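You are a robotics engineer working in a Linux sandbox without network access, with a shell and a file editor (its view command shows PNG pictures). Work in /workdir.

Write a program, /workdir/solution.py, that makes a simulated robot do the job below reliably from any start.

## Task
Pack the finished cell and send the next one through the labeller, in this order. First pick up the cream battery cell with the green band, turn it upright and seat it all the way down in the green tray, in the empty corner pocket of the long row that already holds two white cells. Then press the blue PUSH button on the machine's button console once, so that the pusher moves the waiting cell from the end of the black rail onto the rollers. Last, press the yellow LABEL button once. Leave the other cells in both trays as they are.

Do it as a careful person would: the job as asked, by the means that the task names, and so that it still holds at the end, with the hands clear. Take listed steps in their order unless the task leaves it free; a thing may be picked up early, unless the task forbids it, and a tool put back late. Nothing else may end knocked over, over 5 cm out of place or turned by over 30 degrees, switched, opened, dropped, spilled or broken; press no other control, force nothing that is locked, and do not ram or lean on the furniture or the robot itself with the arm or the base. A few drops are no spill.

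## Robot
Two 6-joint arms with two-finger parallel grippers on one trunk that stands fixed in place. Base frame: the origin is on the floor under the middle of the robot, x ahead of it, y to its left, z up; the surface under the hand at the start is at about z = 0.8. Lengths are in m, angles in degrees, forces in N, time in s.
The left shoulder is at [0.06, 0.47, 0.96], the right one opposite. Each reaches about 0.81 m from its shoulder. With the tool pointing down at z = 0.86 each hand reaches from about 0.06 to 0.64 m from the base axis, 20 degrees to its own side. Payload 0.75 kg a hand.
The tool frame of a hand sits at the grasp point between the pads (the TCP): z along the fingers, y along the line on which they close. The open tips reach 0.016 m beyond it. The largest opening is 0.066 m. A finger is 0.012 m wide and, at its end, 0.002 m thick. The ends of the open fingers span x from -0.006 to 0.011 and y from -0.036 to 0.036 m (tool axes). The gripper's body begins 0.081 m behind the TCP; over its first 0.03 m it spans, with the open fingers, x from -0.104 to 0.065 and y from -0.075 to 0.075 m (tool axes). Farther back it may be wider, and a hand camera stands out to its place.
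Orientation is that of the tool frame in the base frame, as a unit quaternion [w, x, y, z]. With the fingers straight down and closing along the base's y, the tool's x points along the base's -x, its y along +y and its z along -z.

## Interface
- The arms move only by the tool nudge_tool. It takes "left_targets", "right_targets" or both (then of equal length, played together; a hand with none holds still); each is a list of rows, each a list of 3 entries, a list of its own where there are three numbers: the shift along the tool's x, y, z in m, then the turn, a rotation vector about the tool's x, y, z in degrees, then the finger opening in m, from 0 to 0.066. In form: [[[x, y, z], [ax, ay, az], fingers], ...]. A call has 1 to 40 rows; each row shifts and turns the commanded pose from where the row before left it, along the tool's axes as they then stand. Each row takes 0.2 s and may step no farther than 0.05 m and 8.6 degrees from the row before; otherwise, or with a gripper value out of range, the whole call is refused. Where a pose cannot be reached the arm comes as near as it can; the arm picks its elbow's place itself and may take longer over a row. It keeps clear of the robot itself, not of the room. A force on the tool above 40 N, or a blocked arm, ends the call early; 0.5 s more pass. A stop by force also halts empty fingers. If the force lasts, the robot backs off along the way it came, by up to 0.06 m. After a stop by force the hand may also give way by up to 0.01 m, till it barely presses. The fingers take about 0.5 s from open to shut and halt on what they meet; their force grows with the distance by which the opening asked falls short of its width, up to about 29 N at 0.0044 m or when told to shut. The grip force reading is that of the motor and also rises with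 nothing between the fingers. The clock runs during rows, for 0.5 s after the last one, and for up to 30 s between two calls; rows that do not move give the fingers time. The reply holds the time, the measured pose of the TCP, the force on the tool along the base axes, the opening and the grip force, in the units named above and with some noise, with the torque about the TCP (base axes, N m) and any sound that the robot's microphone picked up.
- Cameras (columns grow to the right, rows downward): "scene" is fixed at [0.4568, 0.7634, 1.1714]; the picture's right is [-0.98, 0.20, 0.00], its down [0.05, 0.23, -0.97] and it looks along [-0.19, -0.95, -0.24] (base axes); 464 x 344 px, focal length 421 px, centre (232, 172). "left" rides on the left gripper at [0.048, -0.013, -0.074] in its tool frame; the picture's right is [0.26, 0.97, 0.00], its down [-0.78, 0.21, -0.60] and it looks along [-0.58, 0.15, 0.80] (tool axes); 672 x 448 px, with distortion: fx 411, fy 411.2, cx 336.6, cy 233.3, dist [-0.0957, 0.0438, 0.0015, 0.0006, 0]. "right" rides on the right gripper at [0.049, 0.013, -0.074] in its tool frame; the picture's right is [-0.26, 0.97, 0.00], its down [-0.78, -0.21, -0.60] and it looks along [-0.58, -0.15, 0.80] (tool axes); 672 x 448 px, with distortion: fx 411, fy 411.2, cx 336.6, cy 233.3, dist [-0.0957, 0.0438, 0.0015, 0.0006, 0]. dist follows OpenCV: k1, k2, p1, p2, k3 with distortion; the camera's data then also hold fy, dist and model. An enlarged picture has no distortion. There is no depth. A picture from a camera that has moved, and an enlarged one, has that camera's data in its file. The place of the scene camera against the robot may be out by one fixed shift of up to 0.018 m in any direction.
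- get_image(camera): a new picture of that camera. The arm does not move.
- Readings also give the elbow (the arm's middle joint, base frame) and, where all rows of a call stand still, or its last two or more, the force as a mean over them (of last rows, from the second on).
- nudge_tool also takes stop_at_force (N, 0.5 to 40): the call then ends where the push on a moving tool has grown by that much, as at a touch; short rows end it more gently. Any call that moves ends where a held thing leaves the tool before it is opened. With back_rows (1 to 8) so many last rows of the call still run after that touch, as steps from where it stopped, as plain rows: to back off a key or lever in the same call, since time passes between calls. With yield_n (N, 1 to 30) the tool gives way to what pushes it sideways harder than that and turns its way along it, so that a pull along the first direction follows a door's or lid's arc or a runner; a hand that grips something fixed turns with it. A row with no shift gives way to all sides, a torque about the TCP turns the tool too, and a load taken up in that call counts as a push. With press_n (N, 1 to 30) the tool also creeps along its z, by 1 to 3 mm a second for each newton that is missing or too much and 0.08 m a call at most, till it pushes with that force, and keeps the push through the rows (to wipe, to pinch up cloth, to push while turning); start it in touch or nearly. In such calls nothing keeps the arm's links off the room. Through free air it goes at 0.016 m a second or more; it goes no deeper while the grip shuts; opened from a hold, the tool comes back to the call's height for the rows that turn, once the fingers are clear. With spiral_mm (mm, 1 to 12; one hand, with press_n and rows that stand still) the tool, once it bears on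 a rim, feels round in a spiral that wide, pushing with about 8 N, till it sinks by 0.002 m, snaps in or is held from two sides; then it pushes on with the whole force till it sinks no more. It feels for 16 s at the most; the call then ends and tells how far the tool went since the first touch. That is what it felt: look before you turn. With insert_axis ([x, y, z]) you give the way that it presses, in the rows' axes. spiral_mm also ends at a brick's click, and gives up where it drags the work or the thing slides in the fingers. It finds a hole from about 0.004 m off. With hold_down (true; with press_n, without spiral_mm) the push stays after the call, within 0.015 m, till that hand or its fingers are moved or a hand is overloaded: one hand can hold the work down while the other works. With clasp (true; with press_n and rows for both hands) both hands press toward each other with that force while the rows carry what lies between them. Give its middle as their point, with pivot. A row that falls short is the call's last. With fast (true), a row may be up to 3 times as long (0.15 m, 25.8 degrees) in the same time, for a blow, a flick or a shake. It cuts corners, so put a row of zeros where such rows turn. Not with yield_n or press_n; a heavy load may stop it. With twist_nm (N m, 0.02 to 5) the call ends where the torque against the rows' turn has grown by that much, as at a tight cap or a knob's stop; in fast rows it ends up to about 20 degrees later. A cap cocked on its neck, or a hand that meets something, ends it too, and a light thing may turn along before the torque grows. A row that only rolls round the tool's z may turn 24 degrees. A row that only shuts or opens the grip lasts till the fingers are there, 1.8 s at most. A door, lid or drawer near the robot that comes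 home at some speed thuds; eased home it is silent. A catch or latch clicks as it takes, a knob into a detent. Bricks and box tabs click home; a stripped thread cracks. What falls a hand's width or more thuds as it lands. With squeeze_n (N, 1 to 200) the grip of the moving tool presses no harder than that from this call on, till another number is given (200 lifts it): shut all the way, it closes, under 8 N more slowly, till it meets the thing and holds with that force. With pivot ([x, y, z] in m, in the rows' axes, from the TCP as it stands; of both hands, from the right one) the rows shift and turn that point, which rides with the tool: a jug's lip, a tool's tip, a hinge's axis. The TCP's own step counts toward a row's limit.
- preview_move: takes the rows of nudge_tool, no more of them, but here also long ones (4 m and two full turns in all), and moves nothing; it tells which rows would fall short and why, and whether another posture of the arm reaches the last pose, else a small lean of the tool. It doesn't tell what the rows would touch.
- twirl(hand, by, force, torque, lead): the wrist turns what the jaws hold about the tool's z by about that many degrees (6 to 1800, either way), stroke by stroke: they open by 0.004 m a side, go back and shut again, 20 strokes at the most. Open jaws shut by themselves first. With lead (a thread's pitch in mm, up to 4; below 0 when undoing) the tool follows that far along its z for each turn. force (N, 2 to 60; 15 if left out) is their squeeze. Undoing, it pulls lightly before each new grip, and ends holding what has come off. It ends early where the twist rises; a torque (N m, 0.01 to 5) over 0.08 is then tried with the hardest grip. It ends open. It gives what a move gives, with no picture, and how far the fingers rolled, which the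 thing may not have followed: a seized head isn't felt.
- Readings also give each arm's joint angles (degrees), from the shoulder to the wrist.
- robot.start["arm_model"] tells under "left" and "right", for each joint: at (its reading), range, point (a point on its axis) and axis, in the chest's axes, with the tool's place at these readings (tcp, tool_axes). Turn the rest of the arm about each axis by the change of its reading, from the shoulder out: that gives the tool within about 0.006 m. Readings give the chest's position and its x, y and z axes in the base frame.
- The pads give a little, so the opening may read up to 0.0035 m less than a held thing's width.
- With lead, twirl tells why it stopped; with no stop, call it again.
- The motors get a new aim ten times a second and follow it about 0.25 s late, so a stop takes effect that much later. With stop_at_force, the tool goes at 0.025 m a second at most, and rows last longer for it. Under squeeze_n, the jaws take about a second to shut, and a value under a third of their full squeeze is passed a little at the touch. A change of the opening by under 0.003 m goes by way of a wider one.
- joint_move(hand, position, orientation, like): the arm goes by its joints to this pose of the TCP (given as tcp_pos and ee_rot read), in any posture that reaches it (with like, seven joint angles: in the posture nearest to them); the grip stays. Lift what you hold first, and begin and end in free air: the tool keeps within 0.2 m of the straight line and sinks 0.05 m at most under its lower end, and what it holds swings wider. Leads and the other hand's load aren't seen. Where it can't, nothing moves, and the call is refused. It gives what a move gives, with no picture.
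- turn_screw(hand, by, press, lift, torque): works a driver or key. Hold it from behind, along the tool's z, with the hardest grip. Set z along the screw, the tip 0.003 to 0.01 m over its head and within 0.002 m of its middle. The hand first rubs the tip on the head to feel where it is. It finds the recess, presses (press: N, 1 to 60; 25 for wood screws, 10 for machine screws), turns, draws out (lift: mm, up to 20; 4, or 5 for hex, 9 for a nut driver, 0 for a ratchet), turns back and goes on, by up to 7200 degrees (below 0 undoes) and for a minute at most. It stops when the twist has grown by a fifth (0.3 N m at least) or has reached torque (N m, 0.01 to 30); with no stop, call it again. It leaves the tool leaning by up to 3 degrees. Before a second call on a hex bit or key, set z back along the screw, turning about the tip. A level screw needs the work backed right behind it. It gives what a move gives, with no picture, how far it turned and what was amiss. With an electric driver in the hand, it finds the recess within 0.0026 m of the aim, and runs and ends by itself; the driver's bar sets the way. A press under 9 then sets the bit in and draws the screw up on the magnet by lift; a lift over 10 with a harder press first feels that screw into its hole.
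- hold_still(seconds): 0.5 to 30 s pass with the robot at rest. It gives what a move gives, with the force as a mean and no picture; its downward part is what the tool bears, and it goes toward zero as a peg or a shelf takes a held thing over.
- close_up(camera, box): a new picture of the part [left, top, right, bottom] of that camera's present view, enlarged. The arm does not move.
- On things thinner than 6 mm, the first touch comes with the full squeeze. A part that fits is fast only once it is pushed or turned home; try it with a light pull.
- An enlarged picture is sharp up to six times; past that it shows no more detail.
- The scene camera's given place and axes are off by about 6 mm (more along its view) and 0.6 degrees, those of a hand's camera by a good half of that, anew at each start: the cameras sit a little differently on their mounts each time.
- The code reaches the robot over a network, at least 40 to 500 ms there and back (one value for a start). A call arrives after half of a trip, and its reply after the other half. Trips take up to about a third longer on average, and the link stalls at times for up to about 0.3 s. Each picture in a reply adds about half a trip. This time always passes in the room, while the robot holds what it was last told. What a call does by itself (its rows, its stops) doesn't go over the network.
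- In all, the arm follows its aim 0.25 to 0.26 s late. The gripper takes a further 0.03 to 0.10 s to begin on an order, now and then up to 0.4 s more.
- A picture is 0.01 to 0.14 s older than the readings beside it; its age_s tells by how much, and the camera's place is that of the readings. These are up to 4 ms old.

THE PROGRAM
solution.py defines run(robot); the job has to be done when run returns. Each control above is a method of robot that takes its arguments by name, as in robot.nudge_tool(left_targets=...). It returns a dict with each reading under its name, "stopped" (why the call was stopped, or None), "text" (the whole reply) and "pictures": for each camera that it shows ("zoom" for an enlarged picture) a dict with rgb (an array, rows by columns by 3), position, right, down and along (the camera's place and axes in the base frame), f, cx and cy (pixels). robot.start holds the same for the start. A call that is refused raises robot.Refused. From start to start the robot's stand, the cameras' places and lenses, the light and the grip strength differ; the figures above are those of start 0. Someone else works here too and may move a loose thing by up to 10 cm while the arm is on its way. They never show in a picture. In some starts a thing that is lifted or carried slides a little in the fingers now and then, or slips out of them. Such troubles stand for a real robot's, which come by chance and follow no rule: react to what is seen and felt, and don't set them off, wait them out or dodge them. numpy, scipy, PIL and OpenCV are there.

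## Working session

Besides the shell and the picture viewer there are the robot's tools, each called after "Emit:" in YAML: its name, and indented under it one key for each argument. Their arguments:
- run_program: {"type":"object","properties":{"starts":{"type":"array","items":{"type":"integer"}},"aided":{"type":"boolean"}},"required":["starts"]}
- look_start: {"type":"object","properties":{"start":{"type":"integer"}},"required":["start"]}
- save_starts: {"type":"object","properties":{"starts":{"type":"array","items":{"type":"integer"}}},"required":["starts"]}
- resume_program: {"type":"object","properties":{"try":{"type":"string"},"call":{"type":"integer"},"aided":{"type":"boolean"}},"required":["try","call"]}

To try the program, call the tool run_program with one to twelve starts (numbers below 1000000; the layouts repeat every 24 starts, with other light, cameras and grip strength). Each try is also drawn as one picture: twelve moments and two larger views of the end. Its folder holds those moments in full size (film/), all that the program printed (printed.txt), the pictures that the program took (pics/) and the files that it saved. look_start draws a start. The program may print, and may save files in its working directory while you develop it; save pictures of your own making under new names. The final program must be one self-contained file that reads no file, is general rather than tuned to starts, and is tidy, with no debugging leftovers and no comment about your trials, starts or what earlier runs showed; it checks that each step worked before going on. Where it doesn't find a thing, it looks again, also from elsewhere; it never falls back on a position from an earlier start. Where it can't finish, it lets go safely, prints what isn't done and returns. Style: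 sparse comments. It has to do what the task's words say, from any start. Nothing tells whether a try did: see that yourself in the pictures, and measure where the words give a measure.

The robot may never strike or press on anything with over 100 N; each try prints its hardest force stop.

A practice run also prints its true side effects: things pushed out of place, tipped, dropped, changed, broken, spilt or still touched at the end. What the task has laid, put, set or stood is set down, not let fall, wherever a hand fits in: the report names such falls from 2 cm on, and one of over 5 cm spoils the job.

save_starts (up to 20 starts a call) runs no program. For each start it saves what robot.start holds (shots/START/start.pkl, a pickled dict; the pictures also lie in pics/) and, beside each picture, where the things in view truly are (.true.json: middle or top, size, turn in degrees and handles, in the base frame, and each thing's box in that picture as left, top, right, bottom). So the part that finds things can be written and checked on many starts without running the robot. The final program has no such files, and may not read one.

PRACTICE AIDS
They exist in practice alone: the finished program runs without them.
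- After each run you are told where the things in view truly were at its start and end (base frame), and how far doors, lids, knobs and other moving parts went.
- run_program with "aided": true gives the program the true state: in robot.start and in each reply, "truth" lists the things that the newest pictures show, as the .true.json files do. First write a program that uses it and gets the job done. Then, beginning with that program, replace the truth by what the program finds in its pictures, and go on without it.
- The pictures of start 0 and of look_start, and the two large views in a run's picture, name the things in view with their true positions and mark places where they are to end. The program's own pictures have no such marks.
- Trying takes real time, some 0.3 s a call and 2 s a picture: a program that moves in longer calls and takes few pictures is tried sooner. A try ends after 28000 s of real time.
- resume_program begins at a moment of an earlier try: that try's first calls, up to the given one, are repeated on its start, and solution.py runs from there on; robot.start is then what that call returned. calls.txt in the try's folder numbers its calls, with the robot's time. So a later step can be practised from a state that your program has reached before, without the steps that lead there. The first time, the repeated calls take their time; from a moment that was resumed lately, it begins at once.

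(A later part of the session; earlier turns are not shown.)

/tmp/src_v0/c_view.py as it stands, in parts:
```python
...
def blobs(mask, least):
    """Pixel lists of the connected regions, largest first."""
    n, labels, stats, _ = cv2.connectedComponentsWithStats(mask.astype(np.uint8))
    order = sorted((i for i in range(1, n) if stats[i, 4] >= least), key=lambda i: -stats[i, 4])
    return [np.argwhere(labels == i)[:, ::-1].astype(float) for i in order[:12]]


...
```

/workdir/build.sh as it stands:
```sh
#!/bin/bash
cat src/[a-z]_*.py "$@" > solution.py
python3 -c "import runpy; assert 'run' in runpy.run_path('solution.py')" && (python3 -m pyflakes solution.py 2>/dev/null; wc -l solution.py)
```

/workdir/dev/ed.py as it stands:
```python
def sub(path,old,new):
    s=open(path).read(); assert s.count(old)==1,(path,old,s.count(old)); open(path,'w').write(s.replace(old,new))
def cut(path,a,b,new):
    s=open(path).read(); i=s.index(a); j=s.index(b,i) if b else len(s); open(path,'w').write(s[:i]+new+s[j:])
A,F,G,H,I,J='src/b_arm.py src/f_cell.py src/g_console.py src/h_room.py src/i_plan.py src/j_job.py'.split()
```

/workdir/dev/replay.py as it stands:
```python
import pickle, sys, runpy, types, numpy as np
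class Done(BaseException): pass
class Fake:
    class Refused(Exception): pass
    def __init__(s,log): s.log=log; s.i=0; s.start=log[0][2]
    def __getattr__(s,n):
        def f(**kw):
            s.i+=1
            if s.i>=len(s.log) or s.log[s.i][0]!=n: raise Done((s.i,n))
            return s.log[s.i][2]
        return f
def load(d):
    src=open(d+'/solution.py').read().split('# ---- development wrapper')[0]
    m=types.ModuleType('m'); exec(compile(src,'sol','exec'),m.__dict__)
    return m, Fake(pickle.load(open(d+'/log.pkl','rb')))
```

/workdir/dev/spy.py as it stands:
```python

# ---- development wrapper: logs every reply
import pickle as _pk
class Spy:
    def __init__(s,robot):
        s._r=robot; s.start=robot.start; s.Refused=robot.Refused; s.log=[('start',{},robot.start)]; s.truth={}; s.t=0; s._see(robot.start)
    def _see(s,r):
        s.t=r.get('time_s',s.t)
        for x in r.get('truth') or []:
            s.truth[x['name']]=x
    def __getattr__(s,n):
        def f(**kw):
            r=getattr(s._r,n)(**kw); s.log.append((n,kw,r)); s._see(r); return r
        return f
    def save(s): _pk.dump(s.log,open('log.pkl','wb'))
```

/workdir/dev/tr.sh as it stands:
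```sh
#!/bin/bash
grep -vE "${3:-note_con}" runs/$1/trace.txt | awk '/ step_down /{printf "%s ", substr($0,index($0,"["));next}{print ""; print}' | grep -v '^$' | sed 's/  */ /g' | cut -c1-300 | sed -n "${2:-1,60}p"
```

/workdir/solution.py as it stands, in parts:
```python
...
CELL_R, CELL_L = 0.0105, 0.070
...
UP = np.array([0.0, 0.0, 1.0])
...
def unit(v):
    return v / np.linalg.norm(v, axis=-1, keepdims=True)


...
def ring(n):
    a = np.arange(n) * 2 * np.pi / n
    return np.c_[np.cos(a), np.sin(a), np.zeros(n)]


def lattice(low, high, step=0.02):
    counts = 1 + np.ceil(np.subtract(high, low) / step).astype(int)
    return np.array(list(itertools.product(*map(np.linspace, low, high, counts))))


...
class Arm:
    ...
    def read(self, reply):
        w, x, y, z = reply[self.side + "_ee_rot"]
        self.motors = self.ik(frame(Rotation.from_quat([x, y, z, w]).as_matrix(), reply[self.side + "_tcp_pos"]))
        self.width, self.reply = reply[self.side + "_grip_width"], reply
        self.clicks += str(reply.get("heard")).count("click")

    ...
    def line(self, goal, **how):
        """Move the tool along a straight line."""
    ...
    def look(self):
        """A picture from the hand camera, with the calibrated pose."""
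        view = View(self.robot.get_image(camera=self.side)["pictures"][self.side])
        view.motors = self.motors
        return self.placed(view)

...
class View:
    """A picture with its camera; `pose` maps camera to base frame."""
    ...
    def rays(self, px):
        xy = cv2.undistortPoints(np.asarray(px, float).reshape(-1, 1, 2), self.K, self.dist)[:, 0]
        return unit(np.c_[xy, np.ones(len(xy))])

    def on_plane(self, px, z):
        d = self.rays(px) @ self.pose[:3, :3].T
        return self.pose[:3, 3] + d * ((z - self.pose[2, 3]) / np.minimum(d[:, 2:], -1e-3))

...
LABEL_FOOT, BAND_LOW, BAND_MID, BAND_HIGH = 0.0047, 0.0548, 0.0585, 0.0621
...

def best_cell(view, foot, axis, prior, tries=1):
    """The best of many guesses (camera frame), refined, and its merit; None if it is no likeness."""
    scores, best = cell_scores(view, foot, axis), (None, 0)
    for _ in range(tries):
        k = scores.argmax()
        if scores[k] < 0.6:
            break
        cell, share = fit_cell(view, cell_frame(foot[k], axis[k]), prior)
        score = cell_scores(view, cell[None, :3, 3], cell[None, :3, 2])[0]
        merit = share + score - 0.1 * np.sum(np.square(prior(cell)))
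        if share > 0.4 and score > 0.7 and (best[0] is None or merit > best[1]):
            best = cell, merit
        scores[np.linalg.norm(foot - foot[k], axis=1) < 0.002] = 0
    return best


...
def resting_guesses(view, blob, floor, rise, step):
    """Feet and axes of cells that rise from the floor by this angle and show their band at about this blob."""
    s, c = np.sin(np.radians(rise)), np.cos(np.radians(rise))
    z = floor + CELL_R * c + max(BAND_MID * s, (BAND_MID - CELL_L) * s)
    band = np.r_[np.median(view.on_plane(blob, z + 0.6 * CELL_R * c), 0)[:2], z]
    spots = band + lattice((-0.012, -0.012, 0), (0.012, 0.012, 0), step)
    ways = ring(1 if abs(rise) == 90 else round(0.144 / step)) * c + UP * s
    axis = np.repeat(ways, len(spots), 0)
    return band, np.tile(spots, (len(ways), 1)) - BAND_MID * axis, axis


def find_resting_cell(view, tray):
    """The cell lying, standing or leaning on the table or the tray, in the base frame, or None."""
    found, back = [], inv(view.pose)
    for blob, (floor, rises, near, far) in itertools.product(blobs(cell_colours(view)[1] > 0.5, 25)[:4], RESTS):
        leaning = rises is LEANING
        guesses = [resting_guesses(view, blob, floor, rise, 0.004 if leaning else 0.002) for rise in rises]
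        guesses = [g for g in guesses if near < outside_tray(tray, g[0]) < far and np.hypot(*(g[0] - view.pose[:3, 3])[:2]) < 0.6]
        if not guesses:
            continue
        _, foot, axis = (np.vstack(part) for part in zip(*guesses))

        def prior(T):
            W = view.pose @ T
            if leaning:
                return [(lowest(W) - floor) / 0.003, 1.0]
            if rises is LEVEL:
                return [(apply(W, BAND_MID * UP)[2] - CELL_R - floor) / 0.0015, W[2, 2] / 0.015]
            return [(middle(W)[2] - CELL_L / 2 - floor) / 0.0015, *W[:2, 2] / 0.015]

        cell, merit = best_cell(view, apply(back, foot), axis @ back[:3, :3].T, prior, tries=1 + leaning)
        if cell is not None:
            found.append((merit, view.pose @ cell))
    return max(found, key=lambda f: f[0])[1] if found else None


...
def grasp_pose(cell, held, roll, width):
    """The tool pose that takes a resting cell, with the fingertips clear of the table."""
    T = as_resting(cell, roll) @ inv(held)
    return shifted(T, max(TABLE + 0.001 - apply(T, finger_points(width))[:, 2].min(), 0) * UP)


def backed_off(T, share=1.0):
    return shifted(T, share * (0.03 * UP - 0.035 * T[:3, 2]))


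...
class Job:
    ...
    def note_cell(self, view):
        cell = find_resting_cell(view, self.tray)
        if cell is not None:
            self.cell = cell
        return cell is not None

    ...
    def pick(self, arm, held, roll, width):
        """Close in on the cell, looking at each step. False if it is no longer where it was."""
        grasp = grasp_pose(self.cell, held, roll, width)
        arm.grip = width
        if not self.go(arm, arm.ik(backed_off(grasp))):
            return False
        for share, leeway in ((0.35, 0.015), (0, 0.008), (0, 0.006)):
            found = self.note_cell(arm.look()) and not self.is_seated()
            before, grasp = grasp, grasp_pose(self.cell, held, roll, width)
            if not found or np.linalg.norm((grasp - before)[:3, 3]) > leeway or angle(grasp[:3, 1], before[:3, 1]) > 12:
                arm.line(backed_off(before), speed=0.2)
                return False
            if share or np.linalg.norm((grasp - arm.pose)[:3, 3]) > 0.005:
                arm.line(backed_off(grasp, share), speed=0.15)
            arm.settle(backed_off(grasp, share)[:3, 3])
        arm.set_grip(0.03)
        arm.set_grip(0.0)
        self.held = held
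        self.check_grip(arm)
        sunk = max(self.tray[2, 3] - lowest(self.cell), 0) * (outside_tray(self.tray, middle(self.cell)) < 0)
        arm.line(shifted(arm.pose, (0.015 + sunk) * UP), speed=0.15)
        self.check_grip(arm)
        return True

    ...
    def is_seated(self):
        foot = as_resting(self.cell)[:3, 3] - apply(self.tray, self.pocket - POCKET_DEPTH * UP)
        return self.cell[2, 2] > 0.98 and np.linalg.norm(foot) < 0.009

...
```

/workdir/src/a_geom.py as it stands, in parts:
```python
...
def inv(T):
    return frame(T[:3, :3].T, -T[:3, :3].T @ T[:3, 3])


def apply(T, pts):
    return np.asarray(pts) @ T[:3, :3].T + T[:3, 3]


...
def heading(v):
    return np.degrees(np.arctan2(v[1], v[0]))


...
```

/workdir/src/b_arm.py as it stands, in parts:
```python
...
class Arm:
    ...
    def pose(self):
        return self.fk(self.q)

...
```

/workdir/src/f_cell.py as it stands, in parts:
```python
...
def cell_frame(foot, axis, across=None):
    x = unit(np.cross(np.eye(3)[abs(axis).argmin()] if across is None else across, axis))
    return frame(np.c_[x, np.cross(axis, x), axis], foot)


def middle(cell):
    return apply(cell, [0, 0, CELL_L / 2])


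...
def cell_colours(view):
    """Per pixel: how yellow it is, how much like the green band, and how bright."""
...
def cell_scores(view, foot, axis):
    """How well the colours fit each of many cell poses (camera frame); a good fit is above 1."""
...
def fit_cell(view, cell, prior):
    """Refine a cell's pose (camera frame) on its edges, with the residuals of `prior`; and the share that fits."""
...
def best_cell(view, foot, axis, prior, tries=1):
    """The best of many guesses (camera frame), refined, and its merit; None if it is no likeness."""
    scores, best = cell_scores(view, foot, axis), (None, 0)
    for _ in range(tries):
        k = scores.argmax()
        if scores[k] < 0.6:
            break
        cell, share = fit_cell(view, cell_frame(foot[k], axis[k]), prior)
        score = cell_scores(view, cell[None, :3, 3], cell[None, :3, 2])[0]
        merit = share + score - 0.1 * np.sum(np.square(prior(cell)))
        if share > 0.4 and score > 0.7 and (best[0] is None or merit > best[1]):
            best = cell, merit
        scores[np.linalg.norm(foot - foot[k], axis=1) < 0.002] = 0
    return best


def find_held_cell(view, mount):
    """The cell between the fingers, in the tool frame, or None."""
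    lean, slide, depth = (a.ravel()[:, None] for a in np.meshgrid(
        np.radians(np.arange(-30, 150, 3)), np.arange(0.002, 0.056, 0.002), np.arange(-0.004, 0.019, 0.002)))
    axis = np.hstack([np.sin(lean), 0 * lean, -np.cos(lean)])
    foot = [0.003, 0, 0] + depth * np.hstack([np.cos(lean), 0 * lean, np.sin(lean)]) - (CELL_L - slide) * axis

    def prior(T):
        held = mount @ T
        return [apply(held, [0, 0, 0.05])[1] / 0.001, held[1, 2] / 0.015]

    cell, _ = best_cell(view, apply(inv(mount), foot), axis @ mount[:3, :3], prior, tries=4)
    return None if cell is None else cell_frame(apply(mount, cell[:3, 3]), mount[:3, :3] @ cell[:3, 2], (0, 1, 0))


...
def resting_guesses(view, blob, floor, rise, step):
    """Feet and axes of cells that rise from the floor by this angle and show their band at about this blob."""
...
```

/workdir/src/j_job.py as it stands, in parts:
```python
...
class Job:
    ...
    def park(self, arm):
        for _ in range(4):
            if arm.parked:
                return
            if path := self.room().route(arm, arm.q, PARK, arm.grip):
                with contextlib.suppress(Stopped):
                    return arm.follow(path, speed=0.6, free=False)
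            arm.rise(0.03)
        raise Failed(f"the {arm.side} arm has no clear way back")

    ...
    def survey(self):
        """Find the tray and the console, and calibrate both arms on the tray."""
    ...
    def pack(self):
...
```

View /tmp/ends.png

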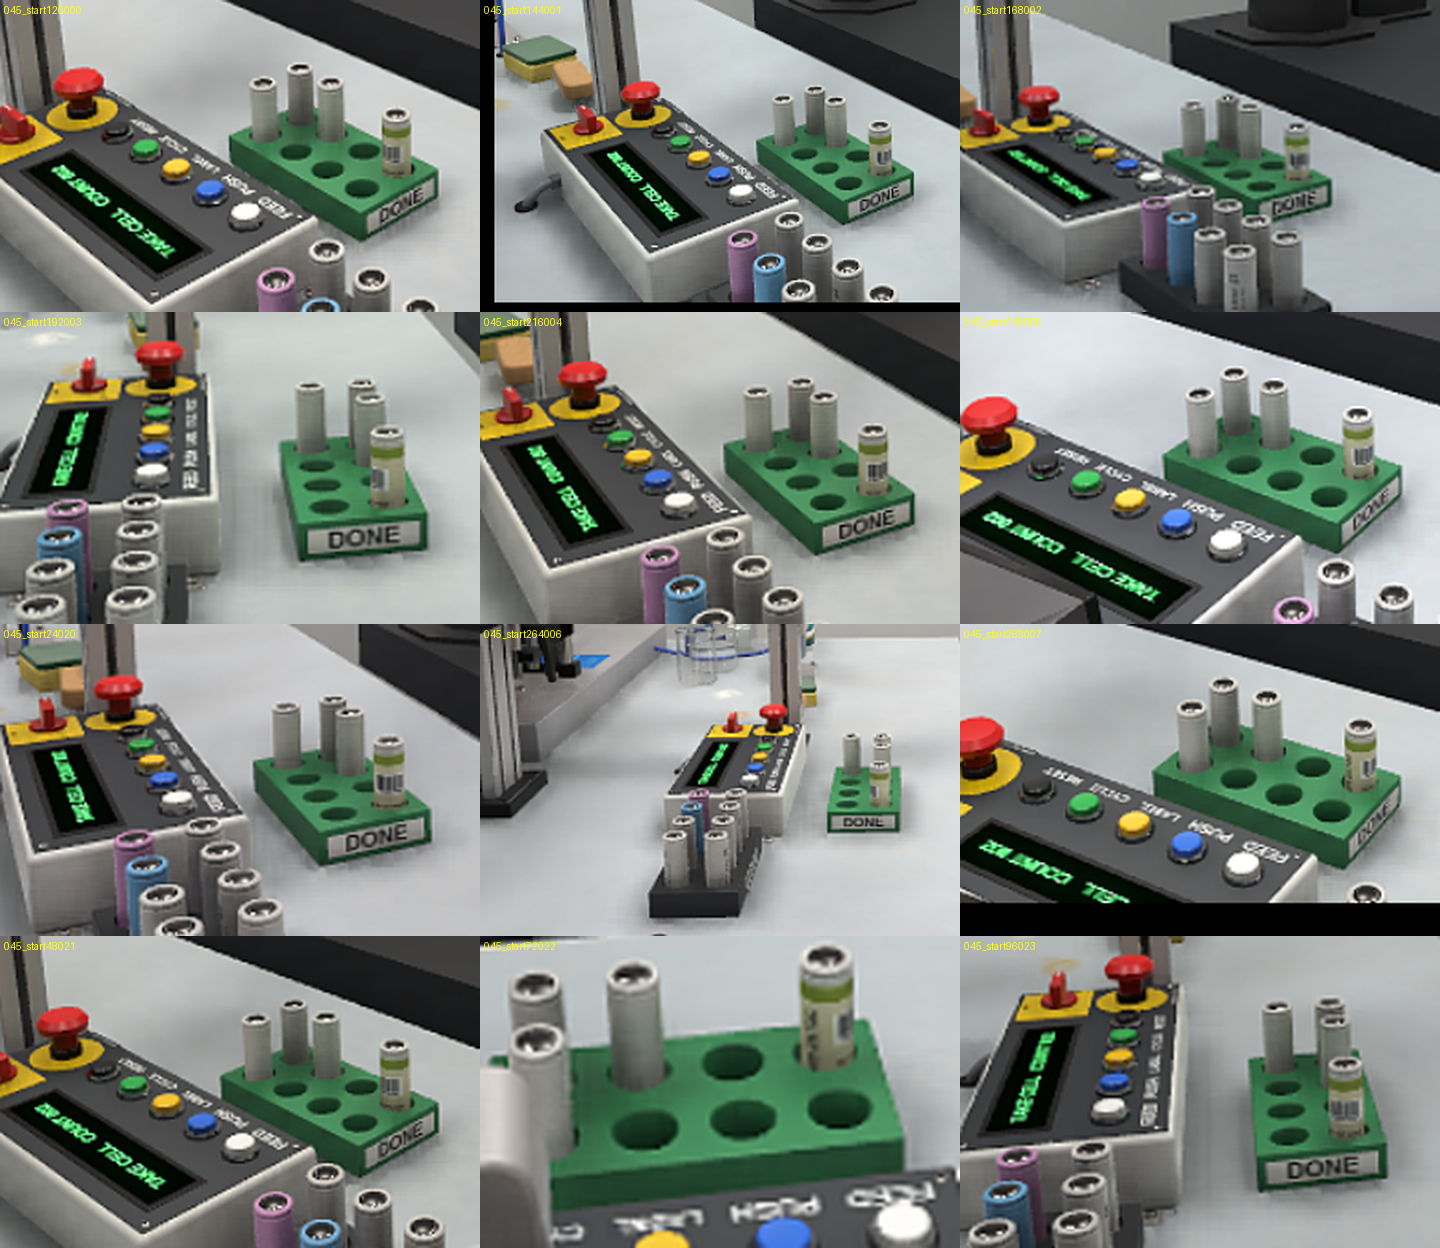

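View /workdir/runs/045_start216004/film.png

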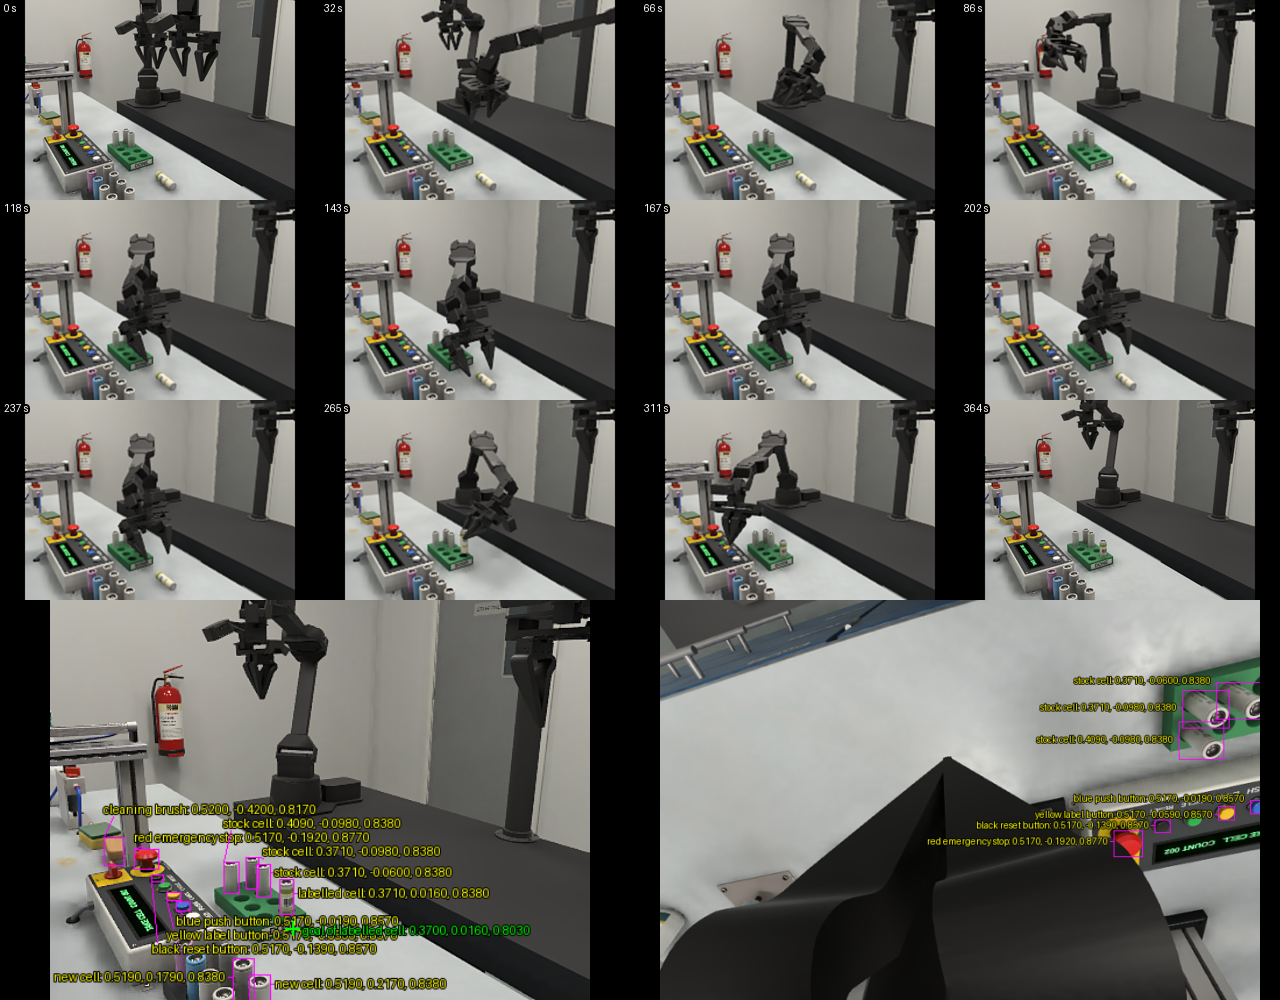

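```bash
cd /workdir && ls runs/045_start216004/pics | grep png | tr '\n' ' ' | cut -c1-900; cat runs/045_start216004/pics/$(ls runs/045_start216004/pics | grep json | sed -n 20p); cat dev/t_rest.py | head -30
```

```text
000_left.png 000_right.png 000_scene.png 005_left.png 009_left.png 012_left.png 016_left.png 020_right.png 024_right.png 027_right.png 031_right.png 035_right.png 038_right.png 040_right.png 043_right.png 045_right.png 048_right.png 050_right.png 053_right.png 055_right.png 058_right.png 060_right.png 063_right.png 065_right.png 068_right.png 070_right.png 072_right.png 075_right.png 077_right.png 081_right.png 083_right.png 085_right.png 088_right.png 091_right.png 093_right.png 096_right.png 098_right.png 100_right.png 103_right.png 105_right.png 108_right.png 111_right.png 113_right.png 116_right.png 118_right.png 120_right.png 125_right.png 129_right.png 142_right.png 147_right.png 151_right.png 168_right.png 
{"position": [0.3652, 0.0201, 0.8956], "right": [-0.9756, 0.1678, 0.1414], "down": [0.1745, 0.2031, 0.9635], "along": [0.1331, 0.9646, -0.2274], "f": 411.0, "cx": 336.6, "cy": 233.3, "fy": 411.2, "dist": [-0.0957, 0.0438, 0.0015, 0.0006, 0], "model": "radial", "age_s": 0.045}import pickle,runpy,numpy as np,cv2,sys,time
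M=runpy.run_path('solution.py'); globals().update({k:v for k,v in M.items() if not k.startswith('__')})
np.set_printoptions(precision=1,suppress=True,linewidth=200)
res=pickle.load(open('dev/rest.pkl','rb')); t0=time.time(); pat=sys.argv[1] if len(sys.argv)>1 else ''
def desc(c,t):
    if c is None: return '-'
    return '%s rise %.0f az %.0f'%(1000*(middle(c)-(t['centre'] if t else 0)),np.degrees(np.arcsin(c[2,2])),heading(-c[:,2]))
for r in res:
    if pat not in r['d']: continue
    v=View(r['pic']); v.pose=r['pose']; t1=time.time(); c=find_resting_cell(v,r['tray']); t=r['truth']
    if c is None and r['found'] is None and not t: continue
    if c is not None and r['found'] is not None and np.linalg.norm(c[:3,3]-r['found'][:3,3])<0.001 and t and np.linalg.norm(middle(c)-t['centre'])<0.007: continue
    print(r['d'][5:],r['i'],'true',t and 90-t['tilt'],'| old',desc(r['found'],t),'| new',desc(c,t),'%.1fs'%(time.time()-t1))
print('s/pic %.2f'%((time.time()-t0)/len(res)))
```

```bash
cd /workdir && cp solution.py dev/final_v1.py && ./build.sh dev/spy.py dev/trace.py && python3 -c "
from PIL import Image
ims=[Image.open('runs/045_start216004/pics/%03d_right.png'%i).convert('RGB') for i in (38,40,50,120)]
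W=Image.new('RGB',(1344,896))
for i,im in enumerate(ims): W.paste(im,(672*(i%2),448*(i//2)))
W.save('/tmp/m.png')"
```

```text
1451 solution.py
```

View /tmp/m.png

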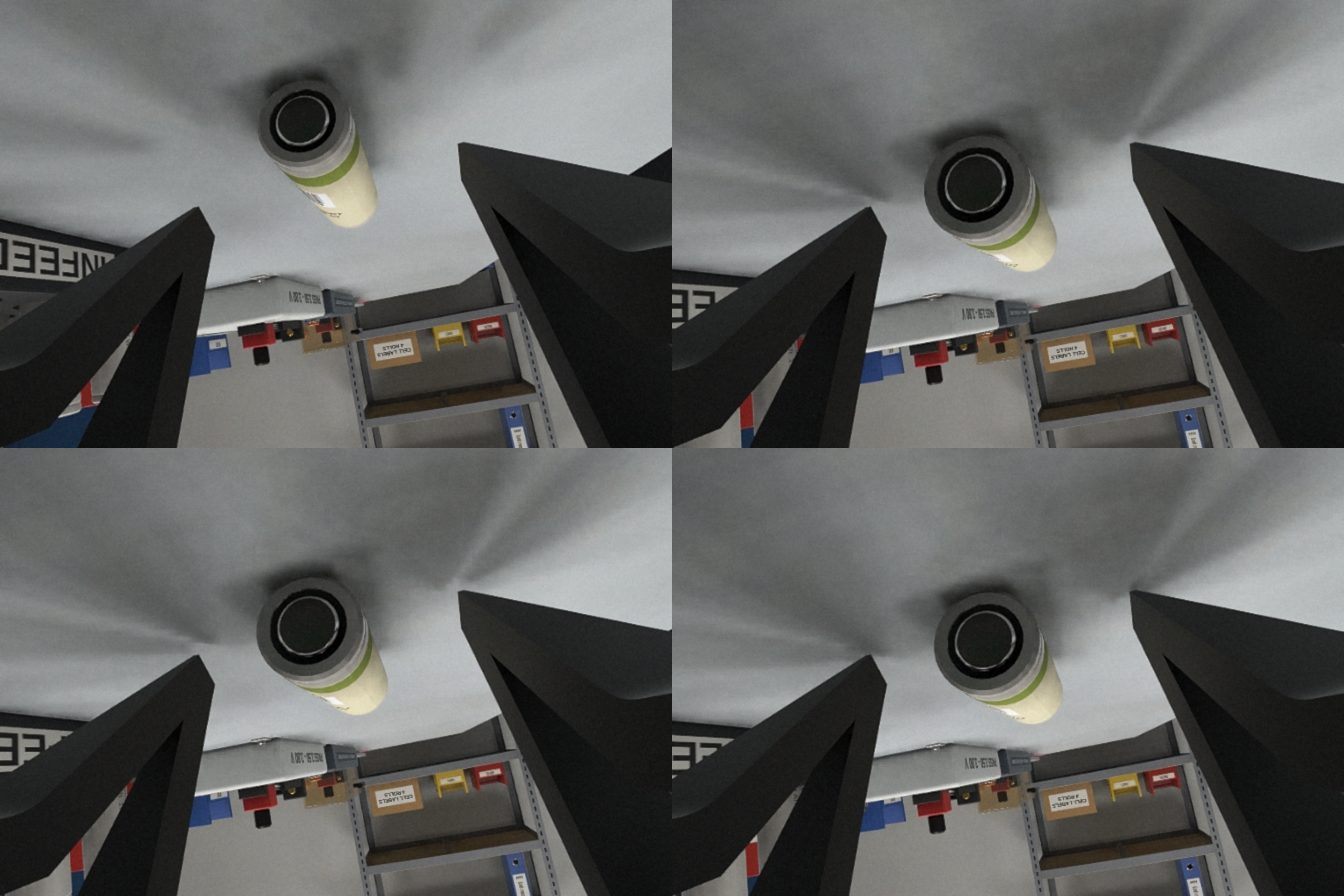

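Emit:
run_program:
  starts: [216004]
  aided: true

```text
start 216004: the program ran to its end; ended at 304 s after 125 calls; force stops 0; side effects: none; picture: runs/046_start216004/film.png
truly, at the start (base frame, m): labelled cell middle [0.38, 0.145, 0.811], turned 0.0 degrees; green finished tray pocket two top [0.371, 0.017, 0.803], turned 180.0 degrees; blue push button middle [0.517, -0.019, 0.857], slid to -0.0 (shut 0.0, open 0.003); yellow label button middle [0.517, -0.059, 0.857], slid to -0.0 (shut 0.0, open 0.003); stock cell middle [0.371, -0.097, 0.838], turned -90.0 degrees; stock cell middle [0.371, -0.059, 0.838], turned -90.0 degrees; stock cell middle [0.409, -0.097, 0.838], turned -90.0 degrees; green finished tray middle [0.39, -0.04, 0.813], turned 180.0 degrees; new cell middle [0.519, 0.141, 0.838], turned -99.0 degrees; new cell middle [0.519, 0.179, 0.838], turned 94.0 degrees; new cell middle [0.519, 0.103, 0.838], turned -61.0 degrees; new cell middle [0.519, 0.217, 0.838], turned -111.0 degrees; red emergency stop middle [0.517, -0.192, 0.877], slid to 0.0 (shut 0.0, open 0.006); green cycle button middle [0.517, -0.099, 0.857], slid to -0.0 (shut 0.0, open 0.003); white feed button middle [0.517, 0.021, 0.857], slid to -0.0 (shut 0.0, open 0.003); black reset button middle [0.517, -0.139, 0.857], slid to -0.0 (shut 0.0, open 0.003)
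truly, at the end (base frame, m): labelled cell middle [0.38, 0.145, 0.811], turned 0.0 degrees; green finished tray pocket two top [0.371, 0.017, 0.803], turned 180.0 degrees; blue push button middle [0.517, -0.019, 0.857], slid to -0.0 (shut 0.0, open 0.003); yellow label button middle [0.517, -0.059, 0.857], slid to -0.0 (shut 0.0, open 0.003); stock cell middle [0.371, -0.097, 0.838], turned -90.0 degrees; red emergency stop middle [0.517, -0.192, 0.877], slid to 0.0 (shut 0.0, open 0.006); stock cell middle [0.409, -0.097, 0.838], turned -90.0 degrees; stock cell middle [0.371, -0.059, 0.838], turned -90.0 degrees; new cell middle [0.519, 0.217, 0.838], turned -111.0 degrees; cleaning brush middle [0.52, -0.42, 0.817], turned -96.0 degrees; black reset button middle [0.517, -0.139, 0.857], slid to -0.0 (shut 0.0, open 0.003); new cell middle [0.519, 0.179, 0.838], turned 94.0 degrees
truly, parts that move: blue push button slides from 0 (shut) to 3 (open) mm: -0 at the start, -0 to -0 on the way, -0 at the end; yellow label button slides from 0 (shut) to 3 (open) mm: -0 at the start, -0 to -0 on the way, -0 at the end; red emergency stop slides from 0 (shut) to 6 (open) mm: 0 at the start, 0 to 0 on the way, 0 at the end; green cycle button slides from 0 (shut) to 3 (open) mm: -0 at the start, -0 to -0 on the way, -0 at the end; white feed button slides from 0 (shut) to 3 (open) mm: -0 at the start, -0 to -0 on the way, -0 at the end; black reset button slides from 0 (shut) to 3 (open) mm: -0 at the start, -0 to -0 on the way, -0 at the end; red main switch turns from 0 (shut) to 90 (open) degrees: 90 at the start, 90 to 90 on the way, 90 at the end; red tester probe slides from 0 (shut) to 13 (open) mm: 0 at the start, 0 to 0 on the way, 0 at the end
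Not done: seat the cream cell in the green tray; press PUSH; press LABEL (the cell would not go into its pocket).
cpu 64 heard [] {'pick': 12, 'feel_in': 0, 'lay_down': 0, 'recover': 0, 'back_away': 0, 'EXC': 1}
```

```bash
cd /workdir && dev/tr.sh 046_start216004 1,16 'note_con|find_tray_again' | cut -c1-220; cat > /tmp/r2.py <<'E'
import sys; sys.path.insert(0,'dev')
from replay import *
np.set_printoptions(precision=1,suppress=True,linewidth=200)
m,f=load('runs/046_start216004')
j=m.Job(f)
orig=m.find_resting_cell
n=[0]
def frc(view,tray):
    r=orig(view,tray)
    if r is None and f.i>24:
        n[0]+=1
        bl=m.blobs(m.cell_colours(view)[1]>0.5,25)[:4]
        print('call',f.i,'cam',1000*view.pose[:3,3],'blobs',[(len(b),b.mean(0)) for b in bl])
        for b in bl[:1]:
            band,foot,axis=m.resting_guesses(view,b,m.TABLE,0,0.002)
            back=m.inv(view.pose)
            s=m.cell_scores(view,m.apply(back,foot),axis@back[:3,:3].T); k=s.argmax()
            print(' band guess',1000*band,'true',1000*m.apply(j.cell,[0,0,m.BAND_MID]),'best',s[k].round(2),1000*(foot[k]+m.BAND_MID*axis[k]),round(m.heading(-axis[k])))
            prior=lambda T:[(m.apply(view.pose@T,m.BAND_MID*m.UP)[2]-m.CELL_R-m.TABLE)/0.0015,(view.pose@T)[2,2]/0.015]
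            for nm,c0 in (('guess',back@m.cell_frame(foot[k],axis[k])),('last',back@j.cell)):
                c,share=m.fit_cell(view,c0,prior); W=view.pose@c
                print('  ',nm,'share %.2f'%share,'score %.2f'%m.cell_scores(view,c[None,:3,3],c[None,:3,2])[0],1000*m.middle(W),round(m.heading(-W[:,2])))
        if n[0]>3: raise Done()
    return r
m.find_resting_cell=frc
try: j.survey(); j.pack()
except Done: pass
E
python3 /tmp/r2.py
```

```text
23 t89 note_cell True [379.8 143.2 811.4] 90 0.0 ([0.38, 0.145, 0.811], 0.0, 90)
23 t89 survey [array([-0.8, -0.2, -0.3, 3.3, 0. , -2.4]), array([-0.9, -0.7, 0.9, 2. , -0.3, 0.4])] n 8 1 cost 13.6 tray [389.4 -42.4 826. ] con [517.6 -22.1 861. ] -0.3
26 t103 note_cell True [381.3 144.5 811.1] 90 -0.01 ([0.38, 0.145, 0.811], 0.0, 90)
28 t108 note_cell True [381.4 144.3 811.7] 90 -0.01 ([0.38, 0.145, 0.811], 0.0, 90)
30 t111 note_cell True [382.1 151. 810.9] 90 -0.02 ([0.38, 0.145, 0.811], 0.0, 90)
31 t116 pick False right [ 54. 47. 62. 37. 41. -57.] 0.066 ([0.38, 0.145, 0.811], 0.0, 90)
32 t116 note_cell True [381.3 144.4 810.7] 90 -0.01 ([0.38, 0.145, 0.811], 0.0, 90)
32 t116 find_cell 
34 t119 note_cell True [381.4 144.7 810.9] 90 -0.01 ([0.38, 0.145, 0.811], 0.0, 90)
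36 t123 note_cell True [381.4 144.5 811.8] 90 -0.01 ([0.38, 0.145, 0.811], 0.0, 90)
38 t127 note_cell True [382.1 151. 811. ] 90 -0.02 ([0.38, 0.145, 0.811], 0.0, 90)
39 t132 pick False right [ 54. 47. 62. 36. 41. -57.] 0.066 ([0.38, 0.145, 0.811], 0.0, 90)
40 t132 note_cell True [381.5 144.8 811.1] 90 -0.01 ([0.38, 0.145, 0.811], 0.0, 90)
40 t132 find_cell 
42 t134 note_cell True [381.3 144.2 811.2] 90 -0.01 ([0.38, 0.145, 0.811], 0.0, 90)
46 t142 note_cell True [381.5 144.4 811.5] 90 -0.01 ([0.38, 0.145, 0.811], 0.0, 90)Traceback (most recent call last):
  File "/tmp/r2.py", line 26, in <module>
    try: j.survey(); j.pack()
                     ~~~~~~^^
  File "sol", line 1329, in pack
m.Failed: the cell would not go into its pocket
```

```bash
cd /workdir && cat > /tmp/r3.py <<'E'
import sys; sys.path.insert(0,'dev')
from replay import *
np.set_printoptions(precision=1,suppress=True,linewidth=200)
m,f=load('runs/046_start216004')
j=m.Job(f)
orig=m.find_resting_cell
def frc(view,tray):
    if f.i in (28,30,38):
        bl=m.blobs(m.cell_colours(view)[1]>0.5,25)[:4]
        print('call',f.i,'cam',1000*view.pose[:3,3],'blobs',[(len(b),b.mean(0)) for b in bl])
        b=bl[0]
        band,foot,axis=m.resting_guesses(view,b,m.TABLE,0,0.002)
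        back=m.inv(view.pose)
        s=m.cell_scores(view,m.apply(back,foot),axis@back[:3,:3].T)
        print(' band guess',1000*band,'true',1000*m.apply(j.cell,[0,0,m.BAND_MID]))
        prior=lambda T:[(m.apply(view.pose@T,m.BAND_MID*m.UP)[2]-m.CELL_R-m.TABLE)/0.0015,(view.pose@T)[2,2]/0.015]
        for t in range(6):
            k=s.argmax(); c0=back@(m.cell_frame(foot[k],axis[k]) if t else j.cell)
            c,share=m.fit_cell(view,c0,prior); W=view.pose@c
            print('  ',t,'s0 %.2f'%s[k],1000*m.middle(view.pose@c0),'share %.2f'%share,'score %.2f'%m.cell_scores(view,c[None,:3,3],c[None,:3,2])[0],'prior %.2f'%(0.1*np.sum(np.square(prior(c)))),1000*m.middle(W),round(m.heading(-W[:,2])))
            if t: s[np.linalg.norm(foot-foot[k],axis=1)<0.002]=0
        if f.i==38: raise Done()
    return orig(view,tray)
m.find_resting_cell=frc
try: j.survey(); j.pack()
except Done: pass
E
python3 /tmp/r3.py
```

```text
call 28 cam [365.3  26.6 857.5] blobs [(729, array([333.1, 169.8]))]
 band guess [379.8 131.7 810.5] true [381.2 121.  810.9]
   0 s0 1.97 [381.3 144.5 811.1] share 0.94 score 1.58 prior 0.09 [381.5 144.3 811.7] 90
   1 s0 1.97 [381.8 149.2 810.5] share 0.94 score 1.57 prior 0.09 [381.4 144.3 811.7] 90
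   2 s0 1.89 [381.8 147.2 810.5] share 0.94 score 1.57 prior 0.09 [381.5 144.4 811.7] 90
   3 s0 1.53 [383.9 147.2 810.5] share 0.94 score 1.58 prior 0.09 [381.5 144.4 811.7] 90
   4 s0 1.40 [381.8 151.2 810.5] share 0.94 score 1.58 prior 0.09 [381.4 144.3 811.7] 90
   5 s0 1.38 [383.9 149.2 810.5] share 0.94 score 1.57 prior 0.09 [381.4 144.3 811.7] 90
call 30 cam [365.   34.8 839.7] blobs [(483, array([343.6, 234.2]))]
 band guess [379.6 143.2 810.5] true [381.4 120.8 811.4]
   0 s0 1.56 [381.4 144.3 811.7] share 0.93 score 1.31 prior 0.10 [381.6 143.8 812.1] 90
   1 s0 1.56 [383.6 154.7 810.5] share 0.62 score 1.47 prior 0.11 [382.1 151.  810.9] 90
   2 s0 1.36 [381.6 154.6 810.5] share 0.92 score 1.31 prior 0.11 [381.6 143.7 812.1] 90
   3 s0 1.30 [381.6 154.7 810.5] share 0.62 score 1.46 prior 0.12 [382.1 150.7 810.9] 90
   4 s0 1.28 [381.6 156.6 810.5] share 0.63 score 1.45 prior 0.11 [382.1 150.8 810.9] 90
   5 s0 1.28 [383.6 156.7 810.5] share 0.60 score 1.46 prior 0.11 [382.1 151.  810.9] 90
call 38 cam [365.1  33.3 837.9] blobs [(417, array([348.2, 240.4]))]
 band guess [379.5 144.9 810.5] true [381.4 121.  811.6]
   0 s0 1.47 [381.4 144.5 811.8] share 0.92 score 1.29 prior 0.12 [381.6 143.4 812.1] 90
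   1 s0 1.47 [383.5 156.4 810.5] share 0.64 score 1.35 prior 0.14 [382.1 151.  811. ] 90
   2 s0 1.38 [381.5 156.3 810.5] share 0.64 score 1.35 prior 0.14 [382.1 151.1 811. ] 90
   3 s0 1.20 [383.5 158.4 810.5] share 0.90 score 1.28 prior 0.12 [381.6 143.4 812.1] 90
   4 s0 1.05 [381.5 158.3 810.5] share 0.90 score 1.28 prior 0.12 [381.6 143.4 812.1] 90
   5 s0 1.03 [381.5 156.4 810.5] share 0.90 score 1.28 prior 0.12 [381.6 143.4 812.1] 90
```

```bash
cd /workdir && python3 - <<'E'
exec(open('dev/ed.py').read())
cut(F,'''    band = np.r_[np.median(view.on_plane(blob, z + 0.6''','''def find_resting_cell''','''    ways = ring(1 if abs(rise) == 90 else round(0.144 / step)) * c + UP * s
    eye, ray = view.pose[:3, 3], view.pose[:3, :3] @ view.rays(np.median(blob, 0))[0]
    front = CELL_R * unit((ways @ ray)[:, None] * ways - ray + 1e-9)
    bands = eye + ray * (z + front[:, 2:] - eye[2]) / min(ray[2], -1e-3) - front
    feet = (bands - BAND_MID * ways)[:, None] + lattice((-0.012, -0.012, 0), (0.012, 0.012, 0), step)
    return bands.mean(0), feet.reshape(-1, 3), np.repeat(ways, feet.shape[1], 0)


''')
sub(F,'prior, tries=1 + leaning)','prior, tries=2)')
sub(F,'def best_cell(view, foot, axis, prior, tries=1):','def best_cell(view, foot, axis, prior, tries):')
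cut(J,'''        for share, leeway in ((0.35, 0.015)''','''                arm.line(backed_off(before), speed=0.2)''','''        for share, leeway, must_see in ((0.35, 0.015, True), (0, 0.008, True), (0, 0.008, False)):
            lost = not self.note_cell(arm.look()) and must_see
            before, grasp = grasp, grasp_pose(self.cell, held, roll, width)
            step = inv(before) @ grasp
            moved = abs(step[1, 3]) > leeway or np.linalg.norm(step[:3, 3]) > 0.015 or step[1, 1] < np.cos(np.radians(12))
            if lost or moved or self.is_seated():
''')
E
./build.sh && cat > dev/t_pick.py <<'E'
# all resting-cell looks in the logged runs: the logged program's answer against the present one's, and the truth
import sys,glob,pickle,os; sys.path.insert(0,'dev')
from replay import *
from multiprocessing import Pool
import runpy
M=runpy.run_path('solution.py')
def one(d):
    m,f=load(d); out=[]
    if not hasattr(m,'find_resting_cell'): return out
    orig=m.find_resting_cell
    def frc(view,tray):
        r=orig(view,tray)
        t=[x for x in (f.log[f.i][2].get('truth') or []) if x['name']=='labelled cell']
        if hasattr(view,'cell_colours'): del view.cell_colours
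        n=M['find_resting_cell'](view,tray)
        out.append((d,f.i,view.pose[2,3],r,n,t[0] if t else None)); return r
    m.find_resting_cell=frc
    try:
        j=m.Job(f); j.survey(); j.pack()
    except BaseException as e: pass
    return out
if __name__=='__main__':
    ds=[d for p in sys.argv[1:] for d in sorted(glob.glob('runs/%s_*'%p)) if os.path.exists(d+'/log.pkl')]
    with Pool(os.cpu_count()) as p: res=sum(p.map(one,ds,1),[])
    np.set_printoptions(precision=1,suppress=True,linewidth=200)
    mid=M['middle']; same=0
    for d,i,z,r,n,t in res:
        if (r is None)==(n is None) and (r is None or np.linalg.norm(mid(r)-mid(n))<0.0015 and r[:3,2]@n[:3,2]>0.998): same+=1; continue
        de=lambda c:'-' if c is None else '%s %.2f'%(1000*(mid(c)-(t['centre'] if t else 0)),c[2,2])
        print(d[5:],i,'camz %.0f'%(1000*z),'old',de(r),'new',de(n),'truth' if t else '')
    print(len(res),'looks, same',same)
E
nproc; OMP_NUM_THREADS=1 OPENBLAS_NUM_THREADS=1 timeout 560 python3 dev/t_pick.py 046 043 042 039 036 | tail -40
```

```text
1396 solution.py
2
046_start216004 48 camz 839 old [2.2 6.2 0.1] -0.02 new [ 1.7 -1.3  1.3] -0.01 truth
046_start216004 57 camz 838 old [ 2.1  5.7 -0.2] -0.02 new [1.9 3.4 0.1] -0.01 truth
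046_start216004 107 camz 839 old [1.9 6.  0. ] -0.02 new [ 1.4 -1.2  1.2] -0.01 truth
039_start1 30 camz 841 old [ 6.3  7.3 -1. ] -0.02 new [6.1 0.2 0.3] -0.00 truth
036_start149 53 camz 997 old [369.6 -32.8 837.6] 1.00 new [371.9 -34.2 837.2] 1.00 
144 looks, same 139
```

```bash
cd /workdir && cat > /tmp/r4.py <<'E'
import sys; sys.path.insert(0,'dev')
from replay import *
import pickle,os
np.set_printoptions(precision=1,suppress=True,linewidth=200)
m,f=load('runs/046_start216004')
if not os.path.exists('/tmp/v46.pkl'):
    j=m.Job(f); orig=m.find_resting_cell; out=[]
    def frc(view,tray):
        if view.pose[2,3]<0.845: out.append((f.i,f.log[f.i][2]['pictures']['right'],view.pose,tray))
        return orig(view,tray)
    m.find_resting_cell=frc
    try: j.survey(); j.pack()
    except BaseException: pass
    pickle.dump(out,open('/tmp/v46.pkl','wb'))
M=runpy.run_path('solution.py'); m=types.SimpleNamespace(**M)
for n,(i,pic,pose,tray) in enumerate(pickle.load(open('/tmp/v46.pkl','rb'))):
    view=m.View(pic); view.pose=pose
    c=m.find_resting_cell(view,tray); print(i,c is not None and 1000*m.middle(c))
    if n>1: continue
    b=m.blobs(m.cell_colours(view)[1]>0.5,25)[0]
    band,foot,axis=m.resting_guesses(view,b,m.TABLE,0,0.002); back=m.inv(view.pose)
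    s=m.cell_scores(view,m.apply(back,foot),axis@back[:3,:3].T)
    prior=lambda T:[(m.apply(view.pose@T,m.BAND_MID*m.UP)[2]-m.CELL_R-m.TABLE)/0.0015,(view.pose@T)[2,2]/0.015]
    for t in range(5):
        k=s.argmax(); c0=back@m.cell_frame(foot[k],axis[k])
        c,share=m.fit_cell(view,c0,prior); W=view.pose@c
        print('  ',t,'s0 %.2f'%s[k],1000*m.middle(view.pose@c0),round(m.heading(-axis[k])),'share %.2f'%share,'score %.2f'%m.cell_scores(view,c[None,:3,3],c[None,:3,2])[0],'prior %.2f'%(0.1*np.sum(np.square(prior(c)))),1000*m.middle(W),round(m.heading(-W[:,2])))
        s[np.linalg.norm(foot-foot[k],axis=1)<0.002]=0
E
python3 /tmp/r4.py
```

```text
30 [382.1 150.7 810.9]
   0 s0 1.67 [381.7 152.2 810.5] 90 share 0.63 score 1.46 prior 0.11 [382.1 150.7 810.9] 90
   1 s0 1.56 [383.7 154.2 810.5] 90 share 0.61 score 1.47 prior 0.11 [382.1 151.  810.9] 90
   2 s0 1.52 [381.7 150.2 810.5] 90 share 0.92 score 1.31 prior 0.11 [381.6 143.7 812.1] 90
   3 s0 1.39 [381.7 154.2 810.5] 90 share 0.63 score 1.46 prior 0.11 [382.1 150.8 810.9] 90
   4 s0 1.39 [380.6 154.3 810.5] 95 share 0.63 score 1.46 prior 0.11 [382.1 150.8 810.9] 90
38 [382.1 151.1 811. ]
   0 s0 1.58 [381.8 151.7 810.5] 90 share 0.61 score 1.35 prior 0.15 [382.1 151.  811. ] 90
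   1 s0 1.55 [381.8 153.7 810.5] 90 share 0.60 score 1.35 prior 0.15 [382.1 150.9 811. ] 90
   2 s0 1.47 [383.8 155.7 810.5] 90 share 0.64 score 1.35 prior 0.14 [382.1 151.1 811. ] 90
   3 s0 1.34 [380.9 155.5 810.5] 95 share 0.64 score 1.35 prior 0.14 [382.1 151.1 811. ] 90
   4 s0 1.33 [381.8 149.7 810.5] 90 share 0.91 score 1.29 prior 0.12 [381.6 143.4 812.1] 90
48 [381.7 143.7 812.3]
57 [381.9 148.4 811.1]
66 [382.  151.2 811. ]
75 [381.8 151.  810.8]
83 [382.1 151.  811.2]
91 [382.  151.4 810.8]
99 [381.9 150.9 811.2]
107 [381.4 143.8 812.2]
115 [382.1 151.1 811.2]
123 [381.9 151.2 811. ]
```

```bash
cd /workdir && python3 - <<'E'
exec(open('dev/ed.py').read())
sub(F,'def best_cell(view, foot, axis, prior, tries):','def best_cell(view, foot, axis, prior, apart):')
sub(F,'"""The best of many guesses (camera frame), refined, and its merit; None if it is no likeness."""','"""The best fit from four good guesses this far apart (camera frame), and its merit; None if it is no likeness."""')
sub(F,'for _ in range(tries):','for _ in range(4):')
sub(F,'axis=1) < 0.002] = 0','axis=1) < apart] = 0')
sub(F,'prior, tries=4)','prior, apart=0.002)')
sub(F,'prior, tries=2)','prior, apart=0.0035)')
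E
./build.sh && python3 /tmp/r4.py | grep -v '^  '; time OMP_NUM_THREADS=1 OPENBLAS_NUM_THREADS=1 timeout 500 python3 dev/t_pick.py 043 042 039 036 038 | tail -30
```

```text
1396 solution.py
30 [381.6 143.8 812.1]
38 [381.6 143.4 812.1]
48 [381.7 143.7 812.3]
57 [381.6 143.7 811.8]
66 [381.5 143.8 812.1]
75 [381.4 143.6 812. ]
83 [381.6 143.8 812.4]
91 [381.5 143.8 811.9]
99 [381.9 150.9 811.2]
107 [381.4 143.8 812.1]
115 [381.6 143.8 812.3]
123 [381.3 143.6 812.2]
039_start1 30 camz 841 old [ 6.3  7.3 -1. ] -0.02 new [6.1 0.2 0.3] -0.00 truth
036_start124 31 camz 848 old [381.6 142.9 812.3] -0.01 new [381.3 145.8 811.7] -0.02 
036_start149 53 camz 997 old [369.6 -32.8 837.6] 1.00 new [371.9 -34.2 837.2] 1.00 
036_start199 50 camz 989 old [370.3  15.  836.6] 1.00 new [369.   12.9 837.1] 1.00 
036_start24 57 camz 991 old [365.9  69.8 836.3] 1.00 new [364.8  67.4 836.7] 1.00 
036_start99 50 camz 993 old [372.7  68.1 836.3] 1.00 new [372.1  66.4 837.1] 1.00 
128 looks, same 122
real	5m9.009s
user	9m49.229s
sys	0m8.718s
```

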